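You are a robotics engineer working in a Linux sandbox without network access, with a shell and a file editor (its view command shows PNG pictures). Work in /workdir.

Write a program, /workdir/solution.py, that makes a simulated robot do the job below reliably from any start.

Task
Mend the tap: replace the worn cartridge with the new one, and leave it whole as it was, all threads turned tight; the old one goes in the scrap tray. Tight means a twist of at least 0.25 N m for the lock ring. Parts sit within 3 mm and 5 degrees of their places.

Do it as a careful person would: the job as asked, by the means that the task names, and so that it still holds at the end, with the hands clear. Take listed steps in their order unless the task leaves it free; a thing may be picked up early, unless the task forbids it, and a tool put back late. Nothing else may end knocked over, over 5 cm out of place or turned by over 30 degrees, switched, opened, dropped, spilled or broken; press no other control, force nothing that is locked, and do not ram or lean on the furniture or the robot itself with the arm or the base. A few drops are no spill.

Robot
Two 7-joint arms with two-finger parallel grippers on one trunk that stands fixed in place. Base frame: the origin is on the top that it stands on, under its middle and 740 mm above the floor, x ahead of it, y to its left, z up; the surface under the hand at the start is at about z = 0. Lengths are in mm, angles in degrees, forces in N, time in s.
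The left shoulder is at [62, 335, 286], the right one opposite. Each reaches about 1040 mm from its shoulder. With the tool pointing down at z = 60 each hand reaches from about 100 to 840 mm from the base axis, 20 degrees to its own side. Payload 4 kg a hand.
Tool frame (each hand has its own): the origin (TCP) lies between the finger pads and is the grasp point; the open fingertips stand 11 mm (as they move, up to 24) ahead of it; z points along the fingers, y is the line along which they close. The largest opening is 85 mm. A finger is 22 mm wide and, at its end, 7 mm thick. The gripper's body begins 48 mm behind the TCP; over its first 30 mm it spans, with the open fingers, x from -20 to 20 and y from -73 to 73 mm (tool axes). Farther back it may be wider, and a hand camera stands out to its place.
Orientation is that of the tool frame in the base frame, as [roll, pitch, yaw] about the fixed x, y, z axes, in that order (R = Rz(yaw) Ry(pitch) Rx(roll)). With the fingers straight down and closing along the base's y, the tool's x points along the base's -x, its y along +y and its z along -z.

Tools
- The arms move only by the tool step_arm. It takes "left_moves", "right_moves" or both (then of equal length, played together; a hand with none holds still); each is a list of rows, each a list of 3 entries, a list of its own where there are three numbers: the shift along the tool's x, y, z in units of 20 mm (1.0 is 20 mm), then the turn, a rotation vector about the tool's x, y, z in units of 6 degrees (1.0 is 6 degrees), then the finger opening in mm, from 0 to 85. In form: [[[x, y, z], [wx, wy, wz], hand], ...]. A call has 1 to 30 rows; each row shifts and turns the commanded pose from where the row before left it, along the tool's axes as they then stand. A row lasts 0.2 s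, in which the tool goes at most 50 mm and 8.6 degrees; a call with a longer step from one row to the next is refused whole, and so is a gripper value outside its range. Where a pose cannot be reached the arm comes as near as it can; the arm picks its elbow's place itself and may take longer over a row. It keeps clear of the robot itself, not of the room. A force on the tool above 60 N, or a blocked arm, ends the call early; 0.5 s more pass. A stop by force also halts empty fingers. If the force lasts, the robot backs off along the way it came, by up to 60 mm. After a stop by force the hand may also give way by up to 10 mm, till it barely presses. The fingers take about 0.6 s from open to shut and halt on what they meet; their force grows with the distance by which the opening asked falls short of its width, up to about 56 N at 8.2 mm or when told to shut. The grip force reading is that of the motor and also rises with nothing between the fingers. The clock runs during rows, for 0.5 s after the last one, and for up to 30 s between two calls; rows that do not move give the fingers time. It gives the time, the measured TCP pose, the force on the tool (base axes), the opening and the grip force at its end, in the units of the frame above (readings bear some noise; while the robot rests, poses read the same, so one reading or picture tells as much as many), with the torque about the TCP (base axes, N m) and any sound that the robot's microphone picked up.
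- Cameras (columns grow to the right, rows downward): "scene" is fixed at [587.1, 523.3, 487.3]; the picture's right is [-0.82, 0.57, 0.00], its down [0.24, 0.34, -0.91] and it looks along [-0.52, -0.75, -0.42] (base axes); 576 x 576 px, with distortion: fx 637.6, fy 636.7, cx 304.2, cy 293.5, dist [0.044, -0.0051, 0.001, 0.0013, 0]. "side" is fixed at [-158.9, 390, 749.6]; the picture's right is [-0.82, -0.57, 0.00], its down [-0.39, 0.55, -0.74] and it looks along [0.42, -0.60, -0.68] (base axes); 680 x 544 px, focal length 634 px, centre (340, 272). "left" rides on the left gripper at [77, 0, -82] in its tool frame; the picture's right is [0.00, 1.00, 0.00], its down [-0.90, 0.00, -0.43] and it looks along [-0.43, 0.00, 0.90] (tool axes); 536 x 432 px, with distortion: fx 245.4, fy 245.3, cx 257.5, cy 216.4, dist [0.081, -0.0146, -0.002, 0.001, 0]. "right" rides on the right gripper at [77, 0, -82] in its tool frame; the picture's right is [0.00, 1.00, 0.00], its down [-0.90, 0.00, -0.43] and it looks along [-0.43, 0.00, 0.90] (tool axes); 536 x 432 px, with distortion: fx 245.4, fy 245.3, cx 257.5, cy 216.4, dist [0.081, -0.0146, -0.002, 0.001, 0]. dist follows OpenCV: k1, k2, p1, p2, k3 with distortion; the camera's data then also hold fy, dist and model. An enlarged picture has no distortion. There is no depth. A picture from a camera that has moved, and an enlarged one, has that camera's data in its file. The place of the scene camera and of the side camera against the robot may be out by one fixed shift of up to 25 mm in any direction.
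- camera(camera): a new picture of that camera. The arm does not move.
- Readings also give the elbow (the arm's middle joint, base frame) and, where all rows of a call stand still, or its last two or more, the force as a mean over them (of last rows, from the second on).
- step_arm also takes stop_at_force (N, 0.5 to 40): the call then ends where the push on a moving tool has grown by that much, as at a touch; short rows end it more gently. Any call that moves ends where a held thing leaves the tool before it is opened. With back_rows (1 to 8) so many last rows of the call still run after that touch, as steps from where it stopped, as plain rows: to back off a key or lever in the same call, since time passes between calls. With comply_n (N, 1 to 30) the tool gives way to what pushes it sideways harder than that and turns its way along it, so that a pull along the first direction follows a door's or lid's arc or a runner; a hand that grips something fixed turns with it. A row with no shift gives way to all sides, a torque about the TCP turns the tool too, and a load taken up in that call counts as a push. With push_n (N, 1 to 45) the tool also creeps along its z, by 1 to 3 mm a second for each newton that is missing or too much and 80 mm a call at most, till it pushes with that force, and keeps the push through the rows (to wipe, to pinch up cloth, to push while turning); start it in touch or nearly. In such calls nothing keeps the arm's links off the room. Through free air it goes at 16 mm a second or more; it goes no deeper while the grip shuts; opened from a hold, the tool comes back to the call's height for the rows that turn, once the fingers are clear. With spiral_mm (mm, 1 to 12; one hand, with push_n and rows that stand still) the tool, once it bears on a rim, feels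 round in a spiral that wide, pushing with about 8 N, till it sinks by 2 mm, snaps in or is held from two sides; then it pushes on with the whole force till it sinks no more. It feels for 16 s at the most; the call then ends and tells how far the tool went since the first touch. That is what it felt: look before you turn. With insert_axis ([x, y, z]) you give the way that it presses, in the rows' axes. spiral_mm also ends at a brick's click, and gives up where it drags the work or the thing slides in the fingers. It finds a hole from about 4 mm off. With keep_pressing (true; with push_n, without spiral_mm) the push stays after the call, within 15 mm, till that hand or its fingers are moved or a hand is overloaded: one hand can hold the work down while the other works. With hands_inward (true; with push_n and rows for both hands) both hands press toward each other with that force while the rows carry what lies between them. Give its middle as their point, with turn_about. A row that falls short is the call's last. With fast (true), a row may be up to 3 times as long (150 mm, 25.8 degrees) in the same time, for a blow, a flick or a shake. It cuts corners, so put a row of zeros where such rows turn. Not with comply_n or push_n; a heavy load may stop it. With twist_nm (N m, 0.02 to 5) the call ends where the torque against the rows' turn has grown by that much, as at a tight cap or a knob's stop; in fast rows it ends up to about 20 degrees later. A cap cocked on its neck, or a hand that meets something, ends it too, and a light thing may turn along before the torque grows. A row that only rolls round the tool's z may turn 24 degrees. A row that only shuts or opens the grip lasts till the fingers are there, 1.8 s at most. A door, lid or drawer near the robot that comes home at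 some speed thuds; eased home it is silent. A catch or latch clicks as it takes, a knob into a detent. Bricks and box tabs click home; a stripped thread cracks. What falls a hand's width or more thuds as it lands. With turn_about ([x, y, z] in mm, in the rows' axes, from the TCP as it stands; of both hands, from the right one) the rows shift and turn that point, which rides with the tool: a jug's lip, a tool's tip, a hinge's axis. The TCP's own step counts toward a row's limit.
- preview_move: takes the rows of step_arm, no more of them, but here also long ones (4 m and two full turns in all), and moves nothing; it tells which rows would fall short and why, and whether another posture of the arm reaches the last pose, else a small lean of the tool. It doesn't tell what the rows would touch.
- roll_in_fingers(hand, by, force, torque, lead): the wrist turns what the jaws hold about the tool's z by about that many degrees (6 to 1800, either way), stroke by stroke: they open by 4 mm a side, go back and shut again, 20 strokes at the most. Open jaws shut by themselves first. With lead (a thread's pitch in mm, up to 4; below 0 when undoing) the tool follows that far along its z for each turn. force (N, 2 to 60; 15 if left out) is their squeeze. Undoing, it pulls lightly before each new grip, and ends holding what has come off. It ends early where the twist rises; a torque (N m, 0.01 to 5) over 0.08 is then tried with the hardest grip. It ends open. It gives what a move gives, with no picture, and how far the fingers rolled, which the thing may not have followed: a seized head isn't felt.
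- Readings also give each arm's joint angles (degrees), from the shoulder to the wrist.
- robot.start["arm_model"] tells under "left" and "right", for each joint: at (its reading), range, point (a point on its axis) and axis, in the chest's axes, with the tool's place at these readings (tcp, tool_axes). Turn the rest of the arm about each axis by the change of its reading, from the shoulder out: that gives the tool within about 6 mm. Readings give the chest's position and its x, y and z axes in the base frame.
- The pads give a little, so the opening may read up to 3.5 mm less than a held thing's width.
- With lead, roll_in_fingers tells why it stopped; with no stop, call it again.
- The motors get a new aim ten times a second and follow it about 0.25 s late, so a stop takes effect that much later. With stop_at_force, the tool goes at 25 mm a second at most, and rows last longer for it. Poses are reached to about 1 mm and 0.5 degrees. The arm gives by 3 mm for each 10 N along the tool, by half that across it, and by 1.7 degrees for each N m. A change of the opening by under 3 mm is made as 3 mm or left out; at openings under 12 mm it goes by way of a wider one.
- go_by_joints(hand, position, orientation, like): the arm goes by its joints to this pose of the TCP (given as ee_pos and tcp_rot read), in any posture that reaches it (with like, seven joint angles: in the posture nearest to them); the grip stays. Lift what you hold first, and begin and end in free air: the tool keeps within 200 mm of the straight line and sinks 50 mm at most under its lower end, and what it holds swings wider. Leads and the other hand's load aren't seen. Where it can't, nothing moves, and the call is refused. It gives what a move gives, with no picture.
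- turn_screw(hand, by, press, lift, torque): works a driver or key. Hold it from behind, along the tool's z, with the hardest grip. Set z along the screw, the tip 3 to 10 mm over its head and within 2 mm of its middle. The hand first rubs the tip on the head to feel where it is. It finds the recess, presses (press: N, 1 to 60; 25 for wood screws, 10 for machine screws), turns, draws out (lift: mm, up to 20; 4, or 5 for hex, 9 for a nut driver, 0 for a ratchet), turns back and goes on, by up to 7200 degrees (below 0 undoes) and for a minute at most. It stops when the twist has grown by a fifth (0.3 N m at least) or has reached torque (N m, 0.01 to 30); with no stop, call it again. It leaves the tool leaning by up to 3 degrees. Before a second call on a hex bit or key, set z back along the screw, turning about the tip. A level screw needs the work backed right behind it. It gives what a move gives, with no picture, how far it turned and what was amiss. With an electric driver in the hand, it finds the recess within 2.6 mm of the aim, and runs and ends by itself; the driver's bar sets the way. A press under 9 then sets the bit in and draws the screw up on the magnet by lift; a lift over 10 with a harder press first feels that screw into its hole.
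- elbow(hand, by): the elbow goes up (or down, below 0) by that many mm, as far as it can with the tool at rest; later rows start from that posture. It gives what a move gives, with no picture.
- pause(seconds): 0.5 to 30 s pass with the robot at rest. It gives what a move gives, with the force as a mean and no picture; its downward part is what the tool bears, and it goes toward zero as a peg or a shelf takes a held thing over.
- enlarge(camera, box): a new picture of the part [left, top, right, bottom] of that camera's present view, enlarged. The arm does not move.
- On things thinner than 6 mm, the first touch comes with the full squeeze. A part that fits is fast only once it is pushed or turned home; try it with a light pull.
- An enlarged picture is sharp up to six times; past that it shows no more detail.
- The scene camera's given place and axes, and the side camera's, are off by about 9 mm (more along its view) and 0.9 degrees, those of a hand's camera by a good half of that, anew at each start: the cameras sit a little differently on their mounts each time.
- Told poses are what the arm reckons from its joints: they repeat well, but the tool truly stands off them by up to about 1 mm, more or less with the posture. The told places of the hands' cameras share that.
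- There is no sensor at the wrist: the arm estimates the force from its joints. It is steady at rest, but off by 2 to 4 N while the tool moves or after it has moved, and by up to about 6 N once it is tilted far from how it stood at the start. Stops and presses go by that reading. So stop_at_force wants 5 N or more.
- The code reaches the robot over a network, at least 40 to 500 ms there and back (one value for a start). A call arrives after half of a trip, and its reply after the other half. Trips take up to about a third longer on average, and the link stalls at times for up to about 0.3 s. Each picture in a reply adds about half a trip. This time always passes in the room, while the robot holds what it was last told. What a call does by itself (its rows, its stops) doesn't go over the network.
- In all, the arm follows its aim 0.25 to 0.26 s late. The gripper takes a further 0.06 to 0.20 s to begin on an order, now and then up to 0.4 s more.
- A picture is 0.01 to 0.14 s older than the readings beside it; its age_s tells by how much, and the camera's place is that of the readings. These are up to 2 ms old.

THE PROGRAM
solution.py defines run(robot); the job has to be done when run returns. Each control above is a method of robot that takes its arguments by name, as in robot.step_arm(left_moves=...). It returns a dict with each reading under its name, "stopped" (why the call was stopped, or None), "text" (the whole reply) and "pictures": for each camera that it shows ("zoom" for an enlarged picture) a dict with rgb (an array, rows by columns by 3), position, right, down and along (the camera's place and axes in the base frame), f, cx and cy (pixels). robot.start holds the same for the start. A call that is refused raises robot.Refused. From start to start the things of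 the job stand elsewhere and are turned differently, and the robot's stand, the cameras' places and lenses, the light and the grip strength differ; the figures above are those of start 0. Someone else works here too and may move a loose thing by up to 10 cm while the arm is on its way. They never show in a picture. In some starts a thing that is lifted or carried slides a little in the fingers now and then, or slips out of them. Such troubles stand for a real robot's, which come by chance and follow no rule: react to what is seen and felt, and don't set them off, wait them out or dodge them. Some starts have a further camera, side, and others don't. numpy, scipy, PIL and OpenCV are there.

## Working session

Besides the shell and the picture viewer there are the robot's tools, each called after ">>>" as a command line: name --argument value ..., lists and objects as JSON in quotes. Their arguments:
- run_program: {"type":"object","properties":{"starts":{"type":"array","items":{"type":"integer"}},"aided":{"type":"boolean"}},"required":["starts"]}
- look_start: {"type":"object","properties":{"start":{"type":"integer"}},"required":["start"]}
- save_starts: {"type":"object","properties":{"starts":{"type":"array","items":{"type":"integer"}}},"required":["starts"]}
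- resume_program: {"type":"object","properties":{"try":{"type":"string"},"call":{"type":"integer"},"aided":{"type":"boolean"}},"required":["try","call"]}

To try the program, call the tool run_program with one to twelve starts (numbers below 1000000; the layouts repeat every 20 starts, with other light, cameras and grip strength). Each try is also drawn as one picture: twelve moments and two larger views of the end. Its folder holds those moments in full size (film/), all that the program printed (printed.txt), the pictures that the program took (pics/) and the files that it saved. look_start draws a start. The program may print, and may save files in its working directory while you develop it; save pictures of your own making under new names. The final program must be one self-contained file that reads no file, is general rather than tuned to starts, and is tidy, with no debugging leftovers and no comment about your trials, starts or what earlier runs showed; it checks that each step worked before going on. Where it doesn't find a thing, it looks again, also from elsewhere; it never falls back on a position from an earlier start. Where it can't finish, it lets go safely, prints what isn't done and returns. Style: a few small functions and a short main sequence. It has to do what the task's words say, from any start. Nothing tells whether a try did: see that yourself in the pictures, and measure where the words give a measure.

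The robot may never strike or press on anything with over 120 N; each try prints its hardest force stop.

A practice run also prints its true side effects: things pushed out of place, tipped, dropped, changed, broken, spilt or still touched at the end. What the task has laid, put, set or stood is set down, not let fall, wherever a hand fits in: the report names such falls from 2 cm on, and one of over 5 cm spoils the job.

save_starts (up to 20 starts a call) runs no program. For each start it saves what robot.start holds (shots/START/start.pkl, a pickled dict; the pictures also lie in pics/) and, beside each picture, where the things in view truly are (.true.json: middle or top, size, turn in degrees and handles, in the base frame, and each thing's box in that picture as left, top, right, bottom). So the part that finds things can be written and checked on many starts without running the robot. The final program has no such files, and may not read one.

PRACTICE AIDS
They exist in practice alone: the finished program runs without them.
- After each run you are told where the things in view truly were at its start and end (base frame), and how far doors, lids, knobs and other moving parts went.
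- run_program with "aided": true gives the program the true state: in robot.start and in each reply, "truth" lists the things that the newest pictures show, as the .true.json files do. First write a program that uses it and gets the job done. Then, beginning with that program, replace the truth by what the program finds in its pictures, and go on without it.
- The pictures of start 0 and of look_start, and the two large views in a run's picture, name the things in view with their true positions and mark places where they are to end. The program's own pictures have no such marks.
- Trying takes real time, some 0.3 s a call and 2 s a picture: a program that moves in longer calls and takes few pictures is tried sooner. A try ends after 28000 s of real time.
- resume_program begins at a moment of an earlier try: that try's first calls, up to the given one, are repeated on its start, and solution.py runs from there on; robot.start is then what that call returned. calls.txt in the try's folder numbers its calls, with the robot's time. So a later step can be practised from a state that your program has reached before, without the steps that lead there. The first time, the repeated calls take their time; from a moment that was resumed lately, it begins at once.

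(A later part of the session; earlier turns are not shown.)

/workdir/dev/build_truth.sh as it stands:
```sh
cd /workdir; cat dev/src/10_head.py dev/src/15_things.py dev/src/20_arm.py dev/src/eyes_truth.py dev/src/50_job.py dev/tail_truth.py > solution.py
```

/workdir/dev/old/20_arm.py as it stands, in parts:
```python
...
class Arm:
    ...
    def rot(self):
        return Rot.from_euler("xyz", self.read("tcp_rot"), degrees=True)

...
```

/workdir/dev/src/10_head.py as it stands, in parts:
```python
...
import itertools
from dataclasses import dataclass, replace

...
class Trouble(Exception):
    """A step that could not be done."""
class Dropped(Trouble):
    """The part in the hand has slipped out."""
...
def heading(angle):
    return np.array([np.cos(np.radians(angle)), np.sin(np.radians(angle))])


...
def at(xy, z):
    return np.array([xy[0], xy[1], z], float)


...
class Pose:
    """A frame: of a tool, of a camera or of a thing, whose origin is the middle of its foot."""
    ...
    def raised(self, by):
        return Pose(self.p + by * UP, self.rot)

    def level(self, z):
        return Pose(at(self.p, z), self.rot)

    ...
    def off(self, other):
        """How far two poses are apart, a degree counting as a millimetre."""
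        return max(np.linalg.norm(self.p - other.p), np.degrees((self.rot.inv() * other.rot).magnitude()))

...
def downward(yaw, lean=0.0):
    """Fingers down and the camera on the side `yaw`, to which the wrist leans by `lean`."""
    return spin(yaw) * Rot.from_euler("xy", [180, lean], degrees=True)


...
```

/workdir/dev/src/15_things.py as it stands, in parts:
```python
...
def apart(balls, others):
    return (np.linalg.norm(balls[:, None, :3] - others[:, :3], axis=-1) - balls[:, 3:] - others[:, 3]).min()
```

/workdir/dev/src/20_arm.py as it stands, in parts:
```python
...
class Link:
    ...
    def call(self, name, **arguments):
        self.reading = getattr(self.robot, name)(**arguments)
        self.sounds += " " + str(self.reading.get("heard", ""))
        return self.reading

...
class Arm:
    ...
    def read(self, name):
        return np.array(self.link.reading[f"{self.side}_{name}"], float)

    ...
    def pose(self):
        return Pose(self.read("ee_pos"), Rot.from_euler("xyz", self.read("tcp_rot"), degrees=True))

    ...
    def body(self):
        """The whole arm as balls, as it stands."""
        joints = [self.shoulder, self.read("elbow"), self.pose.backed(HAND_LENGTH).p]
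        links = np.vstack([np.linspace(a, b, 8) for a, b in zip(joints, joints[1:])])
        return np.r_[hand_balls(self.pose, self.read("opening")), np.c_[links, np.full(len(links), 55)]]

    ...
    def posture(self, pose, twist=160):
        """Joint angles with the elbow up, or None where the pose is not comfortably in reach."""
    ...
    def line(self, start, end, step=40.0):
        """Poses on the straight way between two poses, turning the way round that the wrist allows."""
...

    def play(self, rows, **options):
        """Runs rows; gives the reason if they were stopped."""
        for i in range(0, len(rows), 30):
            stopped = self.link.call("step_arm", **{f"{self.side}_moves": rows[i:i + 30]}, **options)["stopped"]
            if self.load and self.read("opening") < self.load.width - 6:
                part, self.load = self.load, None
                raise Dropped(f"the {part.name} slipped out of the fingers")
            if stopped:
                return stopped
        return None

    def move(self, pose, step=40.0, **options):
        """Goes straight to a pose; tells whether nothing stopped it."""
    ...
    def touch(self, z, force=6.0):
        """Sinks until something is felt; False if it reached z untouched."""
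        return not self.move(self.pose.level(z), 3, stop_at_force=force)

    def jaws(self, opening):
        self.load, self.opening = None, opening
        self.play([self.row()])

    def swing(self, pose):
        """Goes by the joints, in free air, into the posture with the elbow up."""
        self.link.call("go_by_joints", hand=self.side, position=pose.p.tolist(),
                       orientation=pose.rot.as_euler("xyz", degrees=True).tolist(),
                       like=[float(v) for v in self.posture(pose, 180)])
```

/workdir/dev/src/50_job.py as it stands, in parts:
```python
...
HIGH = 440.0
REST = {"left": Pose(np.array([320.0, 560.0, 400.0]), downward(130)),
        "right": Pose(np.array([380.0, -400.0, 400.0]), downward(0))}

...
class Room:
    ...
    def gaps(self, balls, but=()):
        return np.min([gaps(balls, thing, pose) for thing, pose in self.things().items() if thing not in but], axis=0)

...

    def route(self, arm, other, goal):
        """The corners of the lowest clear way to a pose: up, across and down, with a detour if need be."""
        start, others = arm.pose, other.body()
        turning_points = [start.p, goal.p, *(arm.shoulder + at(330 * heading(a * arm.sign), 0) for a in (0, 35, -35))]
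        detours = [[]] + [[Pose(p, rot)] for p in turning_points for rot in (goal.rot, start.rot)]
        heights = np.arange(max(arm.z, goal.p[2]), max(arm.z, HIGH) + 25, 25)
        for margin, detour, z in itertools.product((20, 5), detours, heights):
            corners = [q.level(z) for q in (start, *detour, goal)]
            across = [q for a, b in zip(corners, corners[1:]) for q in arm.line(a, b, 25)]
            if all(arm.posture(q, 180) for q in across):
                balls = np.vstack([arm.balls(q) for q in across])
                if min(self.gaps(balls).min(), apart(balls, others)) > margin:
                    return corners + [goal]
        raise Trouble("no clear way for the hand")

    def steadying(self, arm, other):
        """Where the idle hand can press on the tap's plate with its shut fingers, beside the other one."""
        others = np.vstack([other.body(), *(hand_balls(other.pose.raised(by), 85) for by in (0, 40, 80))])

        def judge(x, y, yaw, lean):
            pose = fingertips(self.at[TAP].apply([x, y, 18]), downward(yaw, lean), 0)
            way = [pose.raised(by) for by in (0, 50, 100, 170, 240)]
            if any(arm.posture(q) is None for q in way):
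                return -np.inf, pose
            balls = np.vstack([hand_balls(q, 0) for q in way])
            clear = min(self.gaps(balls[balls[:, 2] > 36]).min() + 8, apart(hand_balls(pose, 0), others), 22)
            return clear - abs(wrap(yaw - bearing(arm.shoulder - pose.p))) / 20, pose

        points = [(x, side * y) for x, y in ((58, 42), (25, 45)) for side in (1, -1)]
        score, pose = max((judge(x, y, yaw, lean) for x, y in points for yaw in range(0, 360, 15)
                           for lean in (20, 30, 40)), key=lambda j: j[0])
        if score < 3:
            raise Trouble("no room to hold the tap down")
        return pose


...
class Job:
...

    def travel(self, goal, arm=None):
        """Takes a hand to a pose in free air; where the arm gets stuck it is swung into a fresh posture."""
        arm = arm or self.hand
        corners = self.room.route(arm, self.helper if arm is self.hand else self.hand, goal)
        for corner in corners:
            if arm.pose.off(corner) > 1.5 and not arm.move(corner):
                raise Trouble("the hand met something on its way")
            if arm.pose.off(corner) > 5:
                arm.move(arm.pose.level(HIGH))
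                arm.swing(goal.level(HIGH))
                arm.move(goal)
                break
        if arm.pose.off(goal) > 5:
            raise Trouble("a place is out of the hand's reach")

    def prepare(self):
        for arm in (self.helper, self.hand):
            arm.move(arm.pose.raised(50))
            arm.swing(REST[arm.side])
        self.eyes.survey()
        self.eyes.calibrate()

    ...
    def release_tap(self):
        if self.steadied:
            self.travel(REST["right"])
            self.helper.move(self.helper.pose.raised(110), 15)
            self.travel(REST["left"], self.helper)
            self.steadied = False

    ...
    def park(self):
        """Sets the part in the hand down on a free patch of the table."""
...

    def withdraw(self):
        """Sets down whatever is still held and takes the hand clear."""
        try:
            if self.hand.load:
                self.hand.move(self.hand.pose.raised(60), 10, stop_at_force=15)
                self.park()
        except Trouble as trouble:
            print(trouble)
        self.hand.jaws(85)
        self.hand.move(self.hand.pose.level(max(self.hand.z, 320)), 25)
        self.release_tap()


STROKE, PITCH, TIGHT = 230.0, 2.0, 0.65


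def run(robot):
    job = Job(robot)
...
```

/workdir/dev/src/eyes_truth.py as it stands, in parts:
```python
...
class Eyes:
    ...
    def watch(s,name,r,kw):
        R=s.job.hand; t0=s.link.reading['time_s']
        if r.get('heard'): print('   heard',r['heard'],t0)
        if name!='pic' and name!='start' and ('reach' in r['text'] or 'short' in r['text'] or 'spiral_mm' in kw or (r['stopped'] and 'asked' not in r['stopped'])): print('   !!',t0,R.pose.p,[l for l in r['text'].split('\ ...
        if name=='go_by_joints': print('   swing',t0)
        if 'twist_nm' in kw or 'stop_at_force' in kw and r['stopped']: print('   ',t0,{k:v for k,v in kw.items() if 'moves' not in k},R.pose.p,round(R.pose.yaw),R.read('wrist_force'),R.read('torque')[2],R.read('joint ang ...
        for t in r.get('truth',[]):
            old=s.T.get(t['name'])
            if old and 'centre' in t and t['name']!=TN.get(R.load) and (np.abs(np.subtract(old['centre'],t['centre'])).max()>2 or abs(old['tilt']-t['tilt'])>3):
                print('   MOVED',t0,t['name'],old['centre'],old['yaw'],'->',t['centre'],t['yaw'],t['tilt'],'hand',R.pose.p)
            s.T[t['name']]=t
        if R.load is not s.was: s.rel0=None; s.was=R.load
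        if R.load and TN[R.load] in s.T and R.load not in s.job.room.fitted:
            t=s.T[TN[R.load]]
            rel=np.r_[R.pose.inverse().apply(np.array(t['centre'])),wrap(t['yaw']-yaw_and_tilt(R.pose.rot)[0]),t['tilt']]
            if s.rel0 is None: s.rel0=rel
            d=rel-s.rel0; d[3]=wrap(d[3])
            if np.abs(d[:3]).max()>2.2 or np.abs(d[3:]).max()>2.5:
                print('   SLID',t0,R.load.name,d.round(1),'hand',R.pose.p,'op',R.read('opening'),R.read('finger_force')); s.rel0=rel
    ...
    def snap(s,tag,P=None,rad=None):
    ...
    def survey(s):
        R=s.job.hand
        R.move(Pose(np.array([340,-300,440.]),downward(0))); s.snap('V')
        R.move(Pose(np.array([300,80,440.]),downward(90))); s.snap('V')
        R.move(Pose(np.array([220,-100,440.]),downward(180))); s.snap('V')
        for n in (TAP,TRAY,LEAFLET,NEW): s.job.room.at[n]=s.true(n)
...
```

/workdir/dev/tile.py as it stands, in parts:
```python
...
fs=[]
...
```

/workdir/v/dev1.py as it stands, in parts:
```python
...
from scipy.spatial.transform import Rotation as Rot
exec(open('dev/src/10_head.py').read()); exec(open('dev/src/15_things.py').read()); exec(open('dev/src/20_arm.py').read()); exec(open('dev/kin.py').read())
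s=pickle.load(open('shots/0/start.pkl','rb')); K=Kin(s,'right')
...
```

```bash
cd /workdir; python3 - <<'EOF'
import json,glob,os
d='runs/021_start102'
log=json.load(open(d+'/log.json')); fs=[f for f in sorted(glob.glob(d+'/pics/*.png')) if '/000_' not in f]
print(len(log),len(fs))
for l,f in zip(log,fs): print(os.path.basename(f),l['tag'],[round(v) for v in l['p']],[round(v) for v in l['rot']],l['load'],end=' | ')
print(open(fs[0].replace('.png','.json')).read()[:900]); print(open(fs[4].replace('.png','.json')).read()[:900])
print(json.dumps(log[5]['truth'])[:2500])
EOF
cat dev/tile.py
```

```text
45 45
008_right.png V [340, -300, 440] [180, 0, 0] None | 010_right.png V [301, 80, 441] [-180, 0, 90] None | 013_right.png V [220, -101, 440] [180, 0, 180] None | 018_zoom.png cal_wide [142, -67, 300] [180, 0, -70] None | 019_zoom.png cal [142, -67, 300] [180, 0, -70] None | 023_zoom.png cal_wide [181, -54, 215] [-180, 0, 20] None | 024_zoom.png cal [181, -54, 215] [-180, 0, 20] None | 027_zoom.png cal_wide [193, -59, 216] [180, 0, 110] None | 028_zoom.png cal [193, -59, 216] [180, 0, 110] None | 030_zoom.png cal_wide [200, -46, 215] [-180, 0, -160] None | 031_zoom.png cal [200, -46, 215] [-180, 0, -160] None | 037_zoom.png tap_wide [191, -50, 223] [180, 0, -90] None | 038_zoom.png tap_top [191, -50, 223] [180, 0, -90] None | 054_zoom.png held_lever [300, -180, 68] [180, 0, 0] lever | 063_zoom.png tap_wide [190, -51, 195] [180, 0, 90] None | 064_zoom.png tap_top [190, -51, 195] [180, 0, 90] None | 083_zoom.png held_dome [340, -279, 68] [180, 0, 90] dome | 092_zoom.png tap_wide [190, -51, 197] [180, 0, -50] None | 093_zoom.png tap_top [190, -51, 197] [180, 0, -50] None | 139_zoom.png held_lock ring [380, -400, 67] [180, 0, -50] lock ring | 148_zoom.png tap_wide [190, -50, 226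] [180, 0, 0] None | 149_zoom.png tap_top [190, -50, 226] [180, 0, 0] None | 175_zoom.png held_worn cartridge [170, 195, 160] [180, 0, 90] worn cartridge | 176_zoom.png table_scrap tray [170, 195, 160] [180, 0, 90] worn cartridge | 184_zoom.png table_new cartridge [40, -148, 148] [-180, 30, 47] None | 192_zoom.png tap_wide [184, -50, 262] [-180, 30, 0] new cartridge | 193_zoom.png tap_top [184, -50, 262] [-180, 30, 0] new cartridge | 194_zoom.png held_new cartridge [184, -50, 262] [-180, 30, 0] new cartridge | 205_zoom.png table_lock ring [380, -400, 98] [-180, 0, 90] None | 207_zoom.png table_lock ring [380, -400, 98] [-180, 0, -72] None | 216_zoom.png tap_wide [209, -50, 222] [-180, 0, 180] lock ring | 217_zoom.png tap_top [209, -50, 222] [-180, 0, 180] lock ring | 218_zoom.png held_lock ring [209, -50, 222] [-180, 0, 180] lock ring | 263_zoom.png table_dome [340, -281, 98] [-180, 0, 90] None | 270_zoom.png tap_wide [190, -69, 222] [180, 0, 90] dome | 271_zoom.png tap_top [190, -69, 222] [180, 0, 90] dome | 272_zoom.png held_dome [190, -69, 222] [180, 0, 90] dome | 297_zoom.png table_lever [300, -180, 98] [180, 0, 0] None | 305_right.png drop0 [299, -180, 155] [-180, 0, 0] None | 307_right.png drop1 [298, -179, 331] [-180, 0, 0] None | 308_zoom.png drop2 [298, -179, 331] [-180, 0, 0] None | 311_zoom.png table_lever [302, -198, 98] [-180, 0, 56] None | 321_zoom.png tap_wide [190, -30, 222] [-180, 0, -90] lever | 322_zoom.png tap_top [190, -30, 222] [-180, 0, -90] lever | 323_zoom.png held_lever [190, -30, 222] [-180, 0, -90] lever | {"position": [416.5, -301.1, 522.8], "right": [0.0, -1.0, 0.0025], "down": [-0.9024, 0.0011, 0.4309], "along": [-0.4309, -0.0022, -0.9024], "f": 245.4, "cx": 257.5, "cy": 216.4, "fy": 245.3, "dist": [0.081, -0.0146, -0.002, 0.001, 0], "model":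 "radial", "age_s": 0.101}
{"position": [169.0, -140.2, 382.9], "right": [-0.9391, -0.3435, 0.0019], "down": [-0.3092, 0.8477, 0.431], "along": [-0.1496, 0.4042, -0.9024], "f": 1341.1, "cx": 544.0, "cy": 397.8, "age_s": 0.086}
{"new cartridge": {"name": "new cartridge", "centre": [7.0, -183.0, 36.0], "size": [35.0, 38.0, 71.0], "yaw": -43.0, "tilt": 0, "foot_top_z": [0.0, 71.0]}, "dome cover": {"name": "dome cover", "centre": [190.0, -50.0, 110.0], "size": [56.0, 56.0, 24.0], "yaw": -90.0, "tilt": 0, "foot_top_z": [98.0, 122.0]}, "tap lever": {"name": "tap lever", "centre": [190.0, -16.0, 144.0], "size": [115.0, 48.0, 37.0], "yaw": -90.0, "tilt": 0, "foot_top_z": [125.0, 162.0]}, "faucet scrap": {"name": "faucet scrap", "top": [170.0, 195.0, 4.0], "size": [104.0, 94.0], "yaw": -90.0}, "leaflet": {"name": "leaflet", "centre": [487.0, -97.0, 133.0], "size": [420.0, 193.0, 265.0], "yaw": -78.0, "tilt": 0, "foot_top_z": [0.0, 265.0]}, "tap body": {"name": "tap body", "centre": [190.0, -22.0, 55.0], "size": [200.0, 108.0, 110.0], "yaw": -90.0, "tilt": 0, "foot_top_z": [0.0, 110.0]}, "scrap tray": {"name": "scrap tray", "centre": [170.0, 195.0, 15.0], "size": [110.0, 100.0, 30.0], "yaw": -90.0, "tilt": 0, "foot_top_z": [0.0, 30.0]}}
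import sys,cv2,numpy as np,glob
# tile.py out cols height files...
out,cols,h=sys.argv[1],int(sys.argv[2]),int(sys.argv[3])
fs=[]
for a in sys.argv[4:]: fs+=sorted(glob.glob(a))
ims=[]
for f in fs:
    im=cv2.imread(f); s=h/im.shape[0]
    im=cv2.resize(im,None,fx=s,fy=s,interpolation=cv2.INTER_AREA if s<1 else cv2.INTER_CUBIC)[:h]
    lab='/'.join(f.replace('/pics','').split('/')[-2:]).replace('.png','')
    cv2.putText(im,lab,(3,14),0,0.45,(0,255,255),1); ims.append(im)
w=max(i.shape[1] for i in ims)
ims=[np.pad(i,((0,h-i.shape[0]),(0,w-i.shape[1]),(0,0))) for i in ims]
while len(ims)%cols: ims.append(np.zeros_like(ims[0]))
cv2.imwrite(out,np.vstack([np.hstack(ims[i:i+cols]) for i in range(0,len(ims),cols)]))
```

```bash
cd /workdir; python3 - <<'EOF'
import re
p='dev/src/50_job.py'; s=open(p).read()
s=s.replace('''"right": Pose(np.array([380.0, -400.0, 400.0]), downward(0))}''','''"right": Pose(np.array([480.0, -400.0, 400.0]), downward(0))}''')
old=s[s.index('    def route(self'):s.index('    def steadying(self')]
new='''    def route(self, arm, other, goal):
        """The stops on the lowest clear way to above a pose: up, then across, with a detour if need be."""
        start, others = arm.pose, other.body()
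        turning_points = [start.p, goal.p, *(arm.shoulder + at(330 * heading(a * arm.sign), 0) for a in (0, 35, -35))]
        detours = [[]] + [[Pose(p, rot)] for p in turning_points for rot in (goal.rot, start.rot)]
        heights = np.arange(max(arm.z, goal.p[2]), max(arm.z, HIGH) + 25, 25)
        for margin, detour, z in itertools.product((20, 5), detours, heights):
            corners = [q.level(z) for q in (start, *detour, goal)]
            legs = [arm.line(a, b, 25) for a, b in zip(corners, corners[1:])]
            across = [q for leg in legs for q in leg]
            if all(arm.posture(q, 180) for q in across):
                balls = np.vstack([arm.balls(q) for q in across])
                if min(self.gaps(balls).min(), apart(balls, others)) > margin:
                    return [corners[0], *(q for leg in legs for q in leg[:0:-16][::-1])]
        raise Trouble("no clear way for the hand")

'''
s=s.replace(old,new)
old=s[s.index('    def travel(self'):s.index('    def prepare(self')]
new='''    def travel(self, goal, arm=None):
        """Takes a hand to a pose in free air; an arm that gets stuck starts afresh from its place of rest."""
        arm = arm or self.hand
        for _ in range(3):
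            stops = self.room.route(arm, self.helper if arm is self.hand else self.hand, goal)
            if all(arm.reach(stop) and arm.square() for stop in stops) and arm.reach(goal):
                return
            arm.move(arm.pose.level(HIGH))
            arm.swing(REST[arm.side]) or arm.swing(arm.pose)
        raise Trouble("a place is out of the hand's reach")

'''
s=s.replace(old,new)
s=s.replace('''            arm.swing(REST[arm.side])
        self.eyes.survey()''','''            if not arm.swing(REST[arm.side]):
                self.travel(REST[arm.side], arm)
        self.eyes.survey()''') 
old=s[s.index('    def withdraw(self'):s.index('STROKE, PITCH')]
new='''    def withdraw(self):
        """Sets down whatever is still held and takes the hands clear."""
        hand = self.hand
        with suppress(Trouble, self.link.robot.Refused):
            if hand.load and hand.load not in self.room.fitted:
                hand.move(hand.pose.raised(60), 10, stop_at_force=15)
                self.park()
        with suppress(Trouble):
            if hand.load:
                hand.touch(0)
        hand.jaws(85)
        hand.move(hand.pose.level(max(hand.z, 320)), 25)
        with suppress(Trouble):
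            self.release_tap()


'''
s=s.replace(old,new)
open(p,'w').write(s)
p='dev/src/20_arm.py'; s=open(p).read()
old=s[s.index('    def swing(self'):]
new='''    def reach(self, pose):
        """Moves through free air; tells whether the arm got there."""
        if self.pose.off(pose) > 1.5 and not self.move(pose):
            raise Trouble("the hand met something on its way")
        return self.pose.off(pose) < 5

    def swing(self, pose):
        """Goes by the joints, in free air, into the posture with the elbow up; False if it is refused."""
        like = self.posture(pose, 180)
        if like is None:
            return False
        try:
            self.link.call("go_by_joints", hand=self.side, position=pose.p.tolist(), like=[float(v) for v in like],
                           orientation=pose.rot.as_euler("xyz", degrees=True).tolist())
        except self.link.robot.Refused:
            return False
        self.check_grip()
        return True

    def square(self):
        """Brings the elbow back over the hand, from where turns of the wrist make it wander."""
        if abs(self.read("joint angles")[2]) > 20:
            self.swing(self.pose.raised(20))
        return True
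'''
s=s.replace(old,new)
s=s.replace('''    def play(self, rows, **options):''','''    def check_grip(self):
        if self.load and self.read("opening") < self.load.width - 6:
            part, self.load = self.load, None
            raise Dropped(f"the {part.name} slipped out of the fingers")

    def play(self, rows, **options):''')
s=s.replace('''            if self.load and self.read("opening") < self.load.width - 6:
                part, self.load = self.load, None
                raise Dropped(f"the {part.name} slipped out of the fingers")
            if stopped:''','''            self.check_grip()
            if stopped:''')
open(p,'w').write(s)
p='dev/src/10_head.py'; s=open(p).read()
s=s.replace('from dataclasses','from contextlib import suppress\nfrom dataclasses')
open(p,'w').write(s)
p='dev/src/eyes_truth.py'; s=open(p).read()
s=s.replace("if name=='go_by_joints': print('   swing',t0)","if name=='go_by_joints': print('   swing',t0,round(t0-s.tprev,1),s.jprev,'->',R.read('joint angles').round().tolist())\n        s.tprev=t0; s.jprev=R.read('joint angles').round().tolist()")
s=s.replace("        if 'twist_nm' in kw or 'stop_at_force' in kw and r['stopped']: print(","        if r['stopped'] and ('twist_nm' in kw or 'stop_at_force' in kw): print(")
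s=s.replace('''        R.move(Pose(np.array([340,-300,440.]),downward(0))); s.snap('V')
        R.move(Pose(np.array([300,80,440.]),downward(90))); s.snap('V')
        R.move(Pose(np.array([220,-100,440.]),downward(180))); s.snap('V')''','''        for x,y,yaw in((340,-300,0),(300,80,90),(220,-100,180)): s.job.travel(Pose(np.array([x,y,440.]),downward(yaw))); s.snap('V')''')
open(p,'w').write(s)
EOF
cat dev/fake.py | head -60
python3 dev/tile.py v/t.png 3 400 runs/021_start102/pics/008_right.png runs/021_start102/pics/010_right.png runs/021_start102/pics/013_right.png runs/021_start102/pics/018_zoom.png runs/021_start102/pics/019_zoom.png runs/021_start102/pics/023_zoom.png runs/021_start102/pics/024_zoom.png runs/021_start102/pics/027_zoom.png runs/021_start102/pics/030_zoom.png
```

```text
"""Planner test: kinematics only."""
import sys,json,glob,pickle,time,types,numpy as np
src=''.join(open('/workdir/dev/src/'+f).read() for f in ('10_head.py','15_things.py','20_arm.py','50_job.py'))
S=types.ModuleType('S'); sys.modules['S']=S; exec(compile(src,'S','exec'),S.__dict__)
from S import *
def layout(i):
    T={}
    for f in glob.glob(f'/workdir/shots/{i}/pics/*.true.json'):
        j=json.load(open(f)); j=j if isinstance(j,list) else j.get('things',j)
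        for t in j: T[t['name']]=t
    c=T['new cartridge']; l=T['leaflet']
    return {TAP:standing(T['dome cover']['centre'],90),TRAY:standing(T['faucet scrap']['top'],90),LEAFLET:standing(l['centre'],l['yaw']+90),NEW:standing(c['centre'],c['yaw']+90)}
class Fake:
    Refused=KeyError
    def __init__(s,i):
        s.start=pickle.load(open(f'/workdir/shots/{i}/start.pkl','rb')); s.r=dict(s.start); s.arms={}; s.worst=0; s.path=0
    def set(s,side,pose):
        a=s.arms[side]; q=a.posture(pose,180)
        if q is None: print('     out of reach',side,pose.p.round(),round(pose.yaw))
        else:
            s.r[side+'_joint angles']=q
            s.r[side+'_elbow']=a.shoulder+421*at(np.sin(np.radians(q[1]))*heading(a.sign*q[0]),np.cos(np.radians(q[1])))
        s.r[side+'_ee_pos']=pose.p; s.r[side+'_tcp_rot']=pose.rot.as_euler('xyz',degrees=True)
    def go_by_joints(s,hand,position,orientation,like):
        s.set(hand,Pose(np.array(position),Rot.from_euler('xyz',orientation,degrees=True))); return dict(s.r)
    def step_arm(s,**kw):
        side='left' if 'left_moves' in kw else 'right'; a=s.arms[side]; p=a.pose
        for sh,w,g in kw[side+'_moves']:
            sh=np.array(sh)*20; w=np.array(w)*6
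            assert np.linalg.norm(sh)<=50 and (np.linalg.norm(w)<=8.6 or (np.linalg.norm(w[:2])==0 and abs(w[2])<=24)),(sh,w)
            p=p*Pose(sh,Rot.from_rotvec(w,degrees=True))
            if a.load: s.path+=np.linalg.norm(sh)
        s.set(side,p); s.r[side+'_opening']=g if g else s.width
        return dict(s.r,stopped=None)
class Eyes:
    def __init__(s,job): s.job=job
    def survey(s):
        s.job.hand.swing(Pose(np.array([330,-280,440.]),downward(0))); s.job.room.at.update(LAY)
    def calibrate(s):
        job=s.job; tap=job.room.at[TAP]; out=job.hand.outward(Pose(tap.p,downward(0)))
        for turn,z,x,y in [(-135,300,0,50),(-45,215,-10,0),(45,215,-10,0),(135,215,-10,0)]:
            job.travel(Pose(at(tap.p,z),downward(out+turn))*standing((x,y)))
    def measure_tap(s): return True
    def measure(s,t):
        if RNG is not None and t not in s.__dict__.setdefault('moved',[]) and RNG.random()<0.5:
            s.moved.append(t); room=s.job.room
            for _ in range(100):
                q=standing(room.at[t].p[:2]+RNG.uniform(50,100)*heading(RNG.uniform(0,360)),room.at[t].yaw+RNG.uniform(-20,20))
                b=part_balls(t,q) if t is not TRAY else np.array([[*q.p,70]])
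                if room.gaps(b,[t]).min()>10: room.at[t]=q; print('   moved',t.name,q.p.round()); break
        return True
    def measure_hold(s): pass
    def free(s,balls): return balls[:,0].max()<540 and balls[:,1].min()>-600
S.Eyes=Eyes
def pull(s,stroke):
    if s.hand.load is LEVER and not s.steadied: 
        p=s.room.steadying(s.helper,s.hand); print('   steady',(s.room.at[TAP].inverse()*p).p.round(),round(p.yaw),'apart',round(apart(hand_balls(p,0),s.hand.body()))); return False
    return True
Job.pull=pull
def unscrew(s,start):
```

View /workdir/v/t.png

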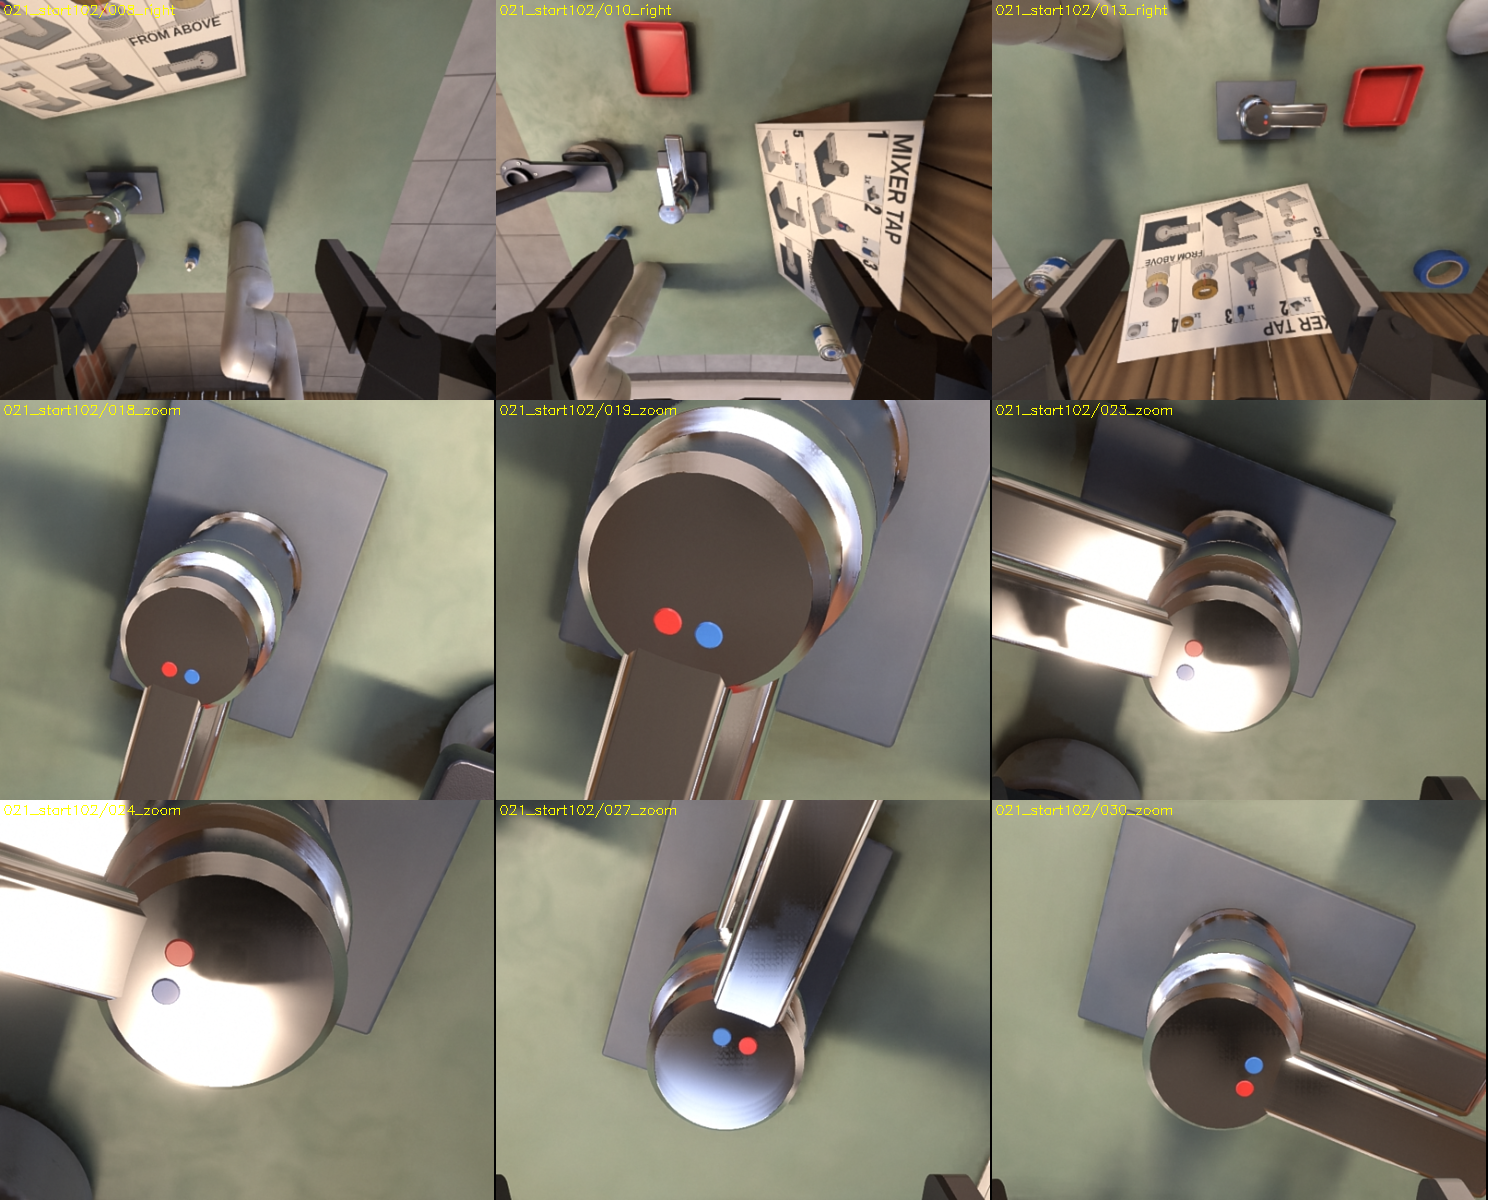

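```bash
cd /workdir; d=runs/021_start102/pics; python3 dev/tile.py v/t.png 5 300 $d/037_zoom.png $d/038_zoom.png $d/054_zoom.png $d/063_zoom.png $d/064_zoom.png $d/083_zoom.png $d/092_zoom.png $d/093_zoom.png $d/139_zoom.png $d/148_zoom.png $d/149_zoom.png $d/175_zoom.png $d/176_zoom.png $d/184_zoom.png $d/192_zoom.png $d/193_zoom.png $d/194_zoom.png $d/205_zoom.png $d/216_zoom.png $d/217_zoom.png $d/218_zoom.png $d/263_zoom.png $d/270_zoom.png $d/272_zoom.png $d/297_zoom.png
```

```text
(no output)
```

View /workdir/v/t.png

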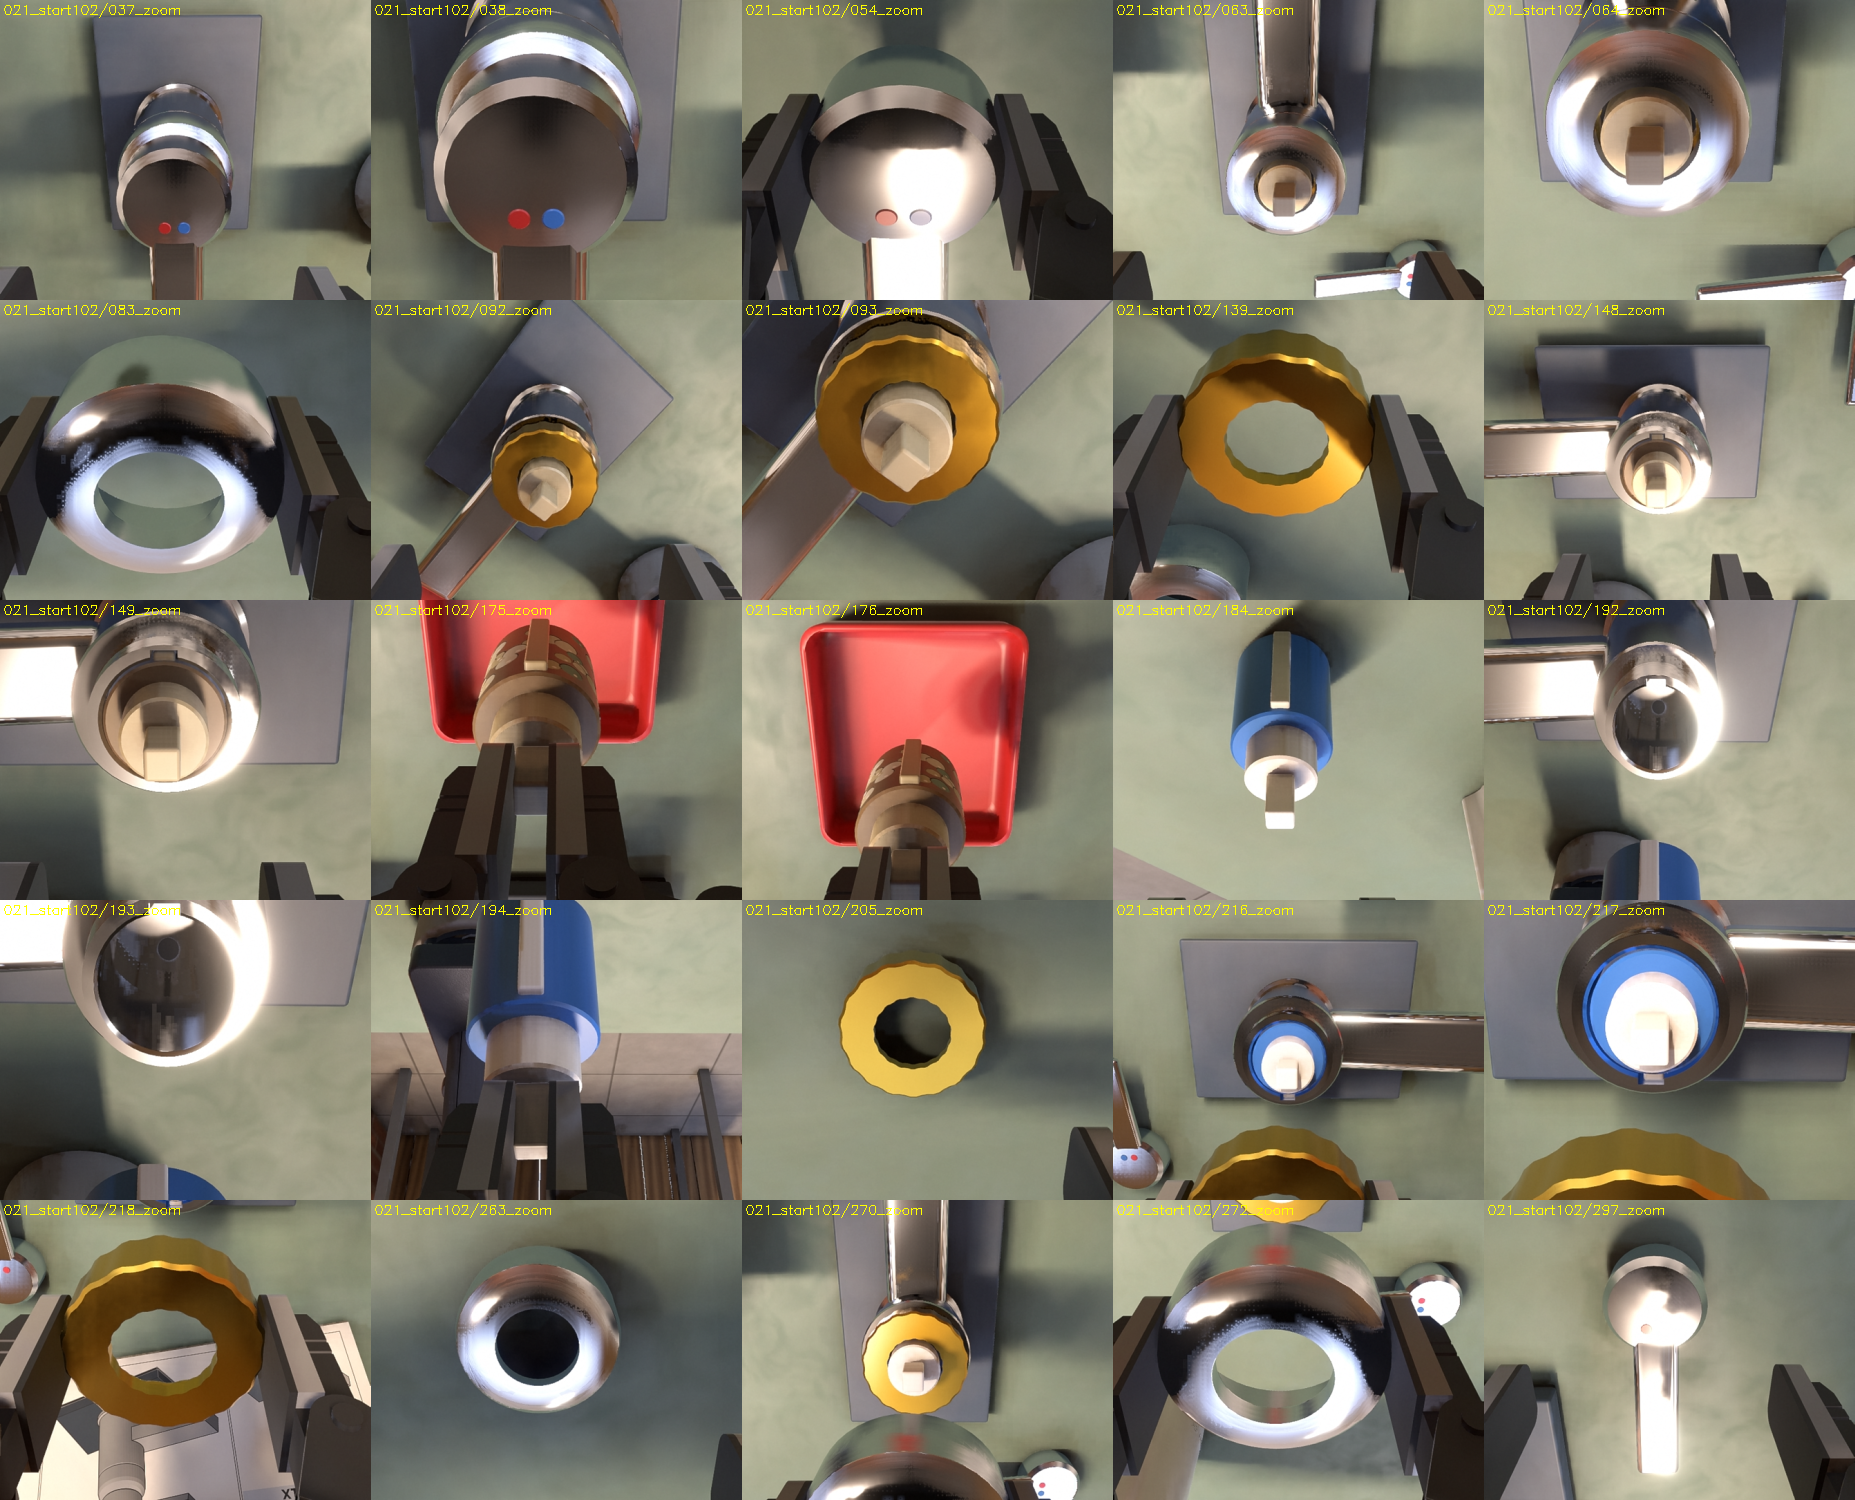

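```bash
cd /workdir; python3 - <<'EOF'
p='dev/src/eyes_truth.py'; s=open(p).read()
if 'builtins' not in s:
    s=s.replace("import json\n","""import json,builtins
def print(*a):
    line=' '.join(str(x) for x in a)
    open('log.txt','a').write(line+'\\n')
    if line.lstrip().startswith(('DROP','Stopped','fell to')): builtins.print(line[:200])
""")
open(p,'w').write(s)
EOF
sed -i 's/s.job.hand.swing(Pose(np.array(\[330,-280,440.\]),downward(0))); s.job.room.at.update(LAY)/[s.job.travel(Pose(np.array([x,y,440.]),downward(yaw))) for x,y,yaw in((340,-300,0),(300,80,90),(220,-100,180))]; s.job.room.at.update(LAY)/' dev/fake.py
time python3 dev/fake.py 0 1 2 3 2>&1 | tail -30 | cut -c1-200; bash dev/build_truth.sh; python3 -c "import solution"
```

```text
   set dome [ 380. -220.    0.] 90
   set lock ring [ 500. -240.    0.] 90
   set worn cartridge [270. 295.   4.] 90
   grasp new cartridge [140. -98.   0.] turn 0 lean 0 leeway 49
   grasp lock ring [ 500. -240.    0.] turn 60 lean 0 leeway 21
   grasp dome [ 380. -220.    0.] turn 0 lean 0 leeway 42
   grasp lever [ 320. -120.    0.] turn 180 lean 0 leeway 35
   cpu 1.1 carried 4383
== 2 [190. -50.   0.] [487. -97.   0.]
   steady [ 31. -55.  44.] 30 apart 31
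   set lever [ 300. -180.    0.] 180
   set dome [ 340. -280.    0.] 90
   set lock ring [ 380. -400.    0.] 90
   set worn cartridge [170. 195.   4.] 90
   grasp new cartridge [   7. -183.    0.] turn 0 lean 30 leeway 38
   grasp lock ring [ 380. -400.    0.] turn 0 lean 0 leeway 64
   grasp dome [ 340. -280.    0.] turn 0 lean 0 leeway 26
   grasp lever [ 300. -180.    0.] turn 180 lean 0 leeway 41
   cpu 1.3 carried 4272
== 3 [290.  50.   0.] [522.  46.   0.]
   steady [ 64. -52.  44.] 30 apart 53
   set lever [ 280. -120.    0.] 150
   set dome [ 380. -220.    0.] 120
   set lock ring [ 500. -260.    0.] 90
   set worn cartridge [270. 295.   4.] 90
   grasp new cartridge [172.  71.   0.] turn 0 lean 0 leeway 37
   grasp lock ring [ 500. -260.    0.] turn 60 lean 0 leeway 19
   grasp dome [ 380. -220.    0.] turn 0 lean 0 leeway 26
   grasp lever [ 280. -120.    0.] turn 180 lean 0 leeway 41
   cpu 1.4 carried 4515
real	0m5.983s
user	0m5.429s
sys	0m0.165s
```

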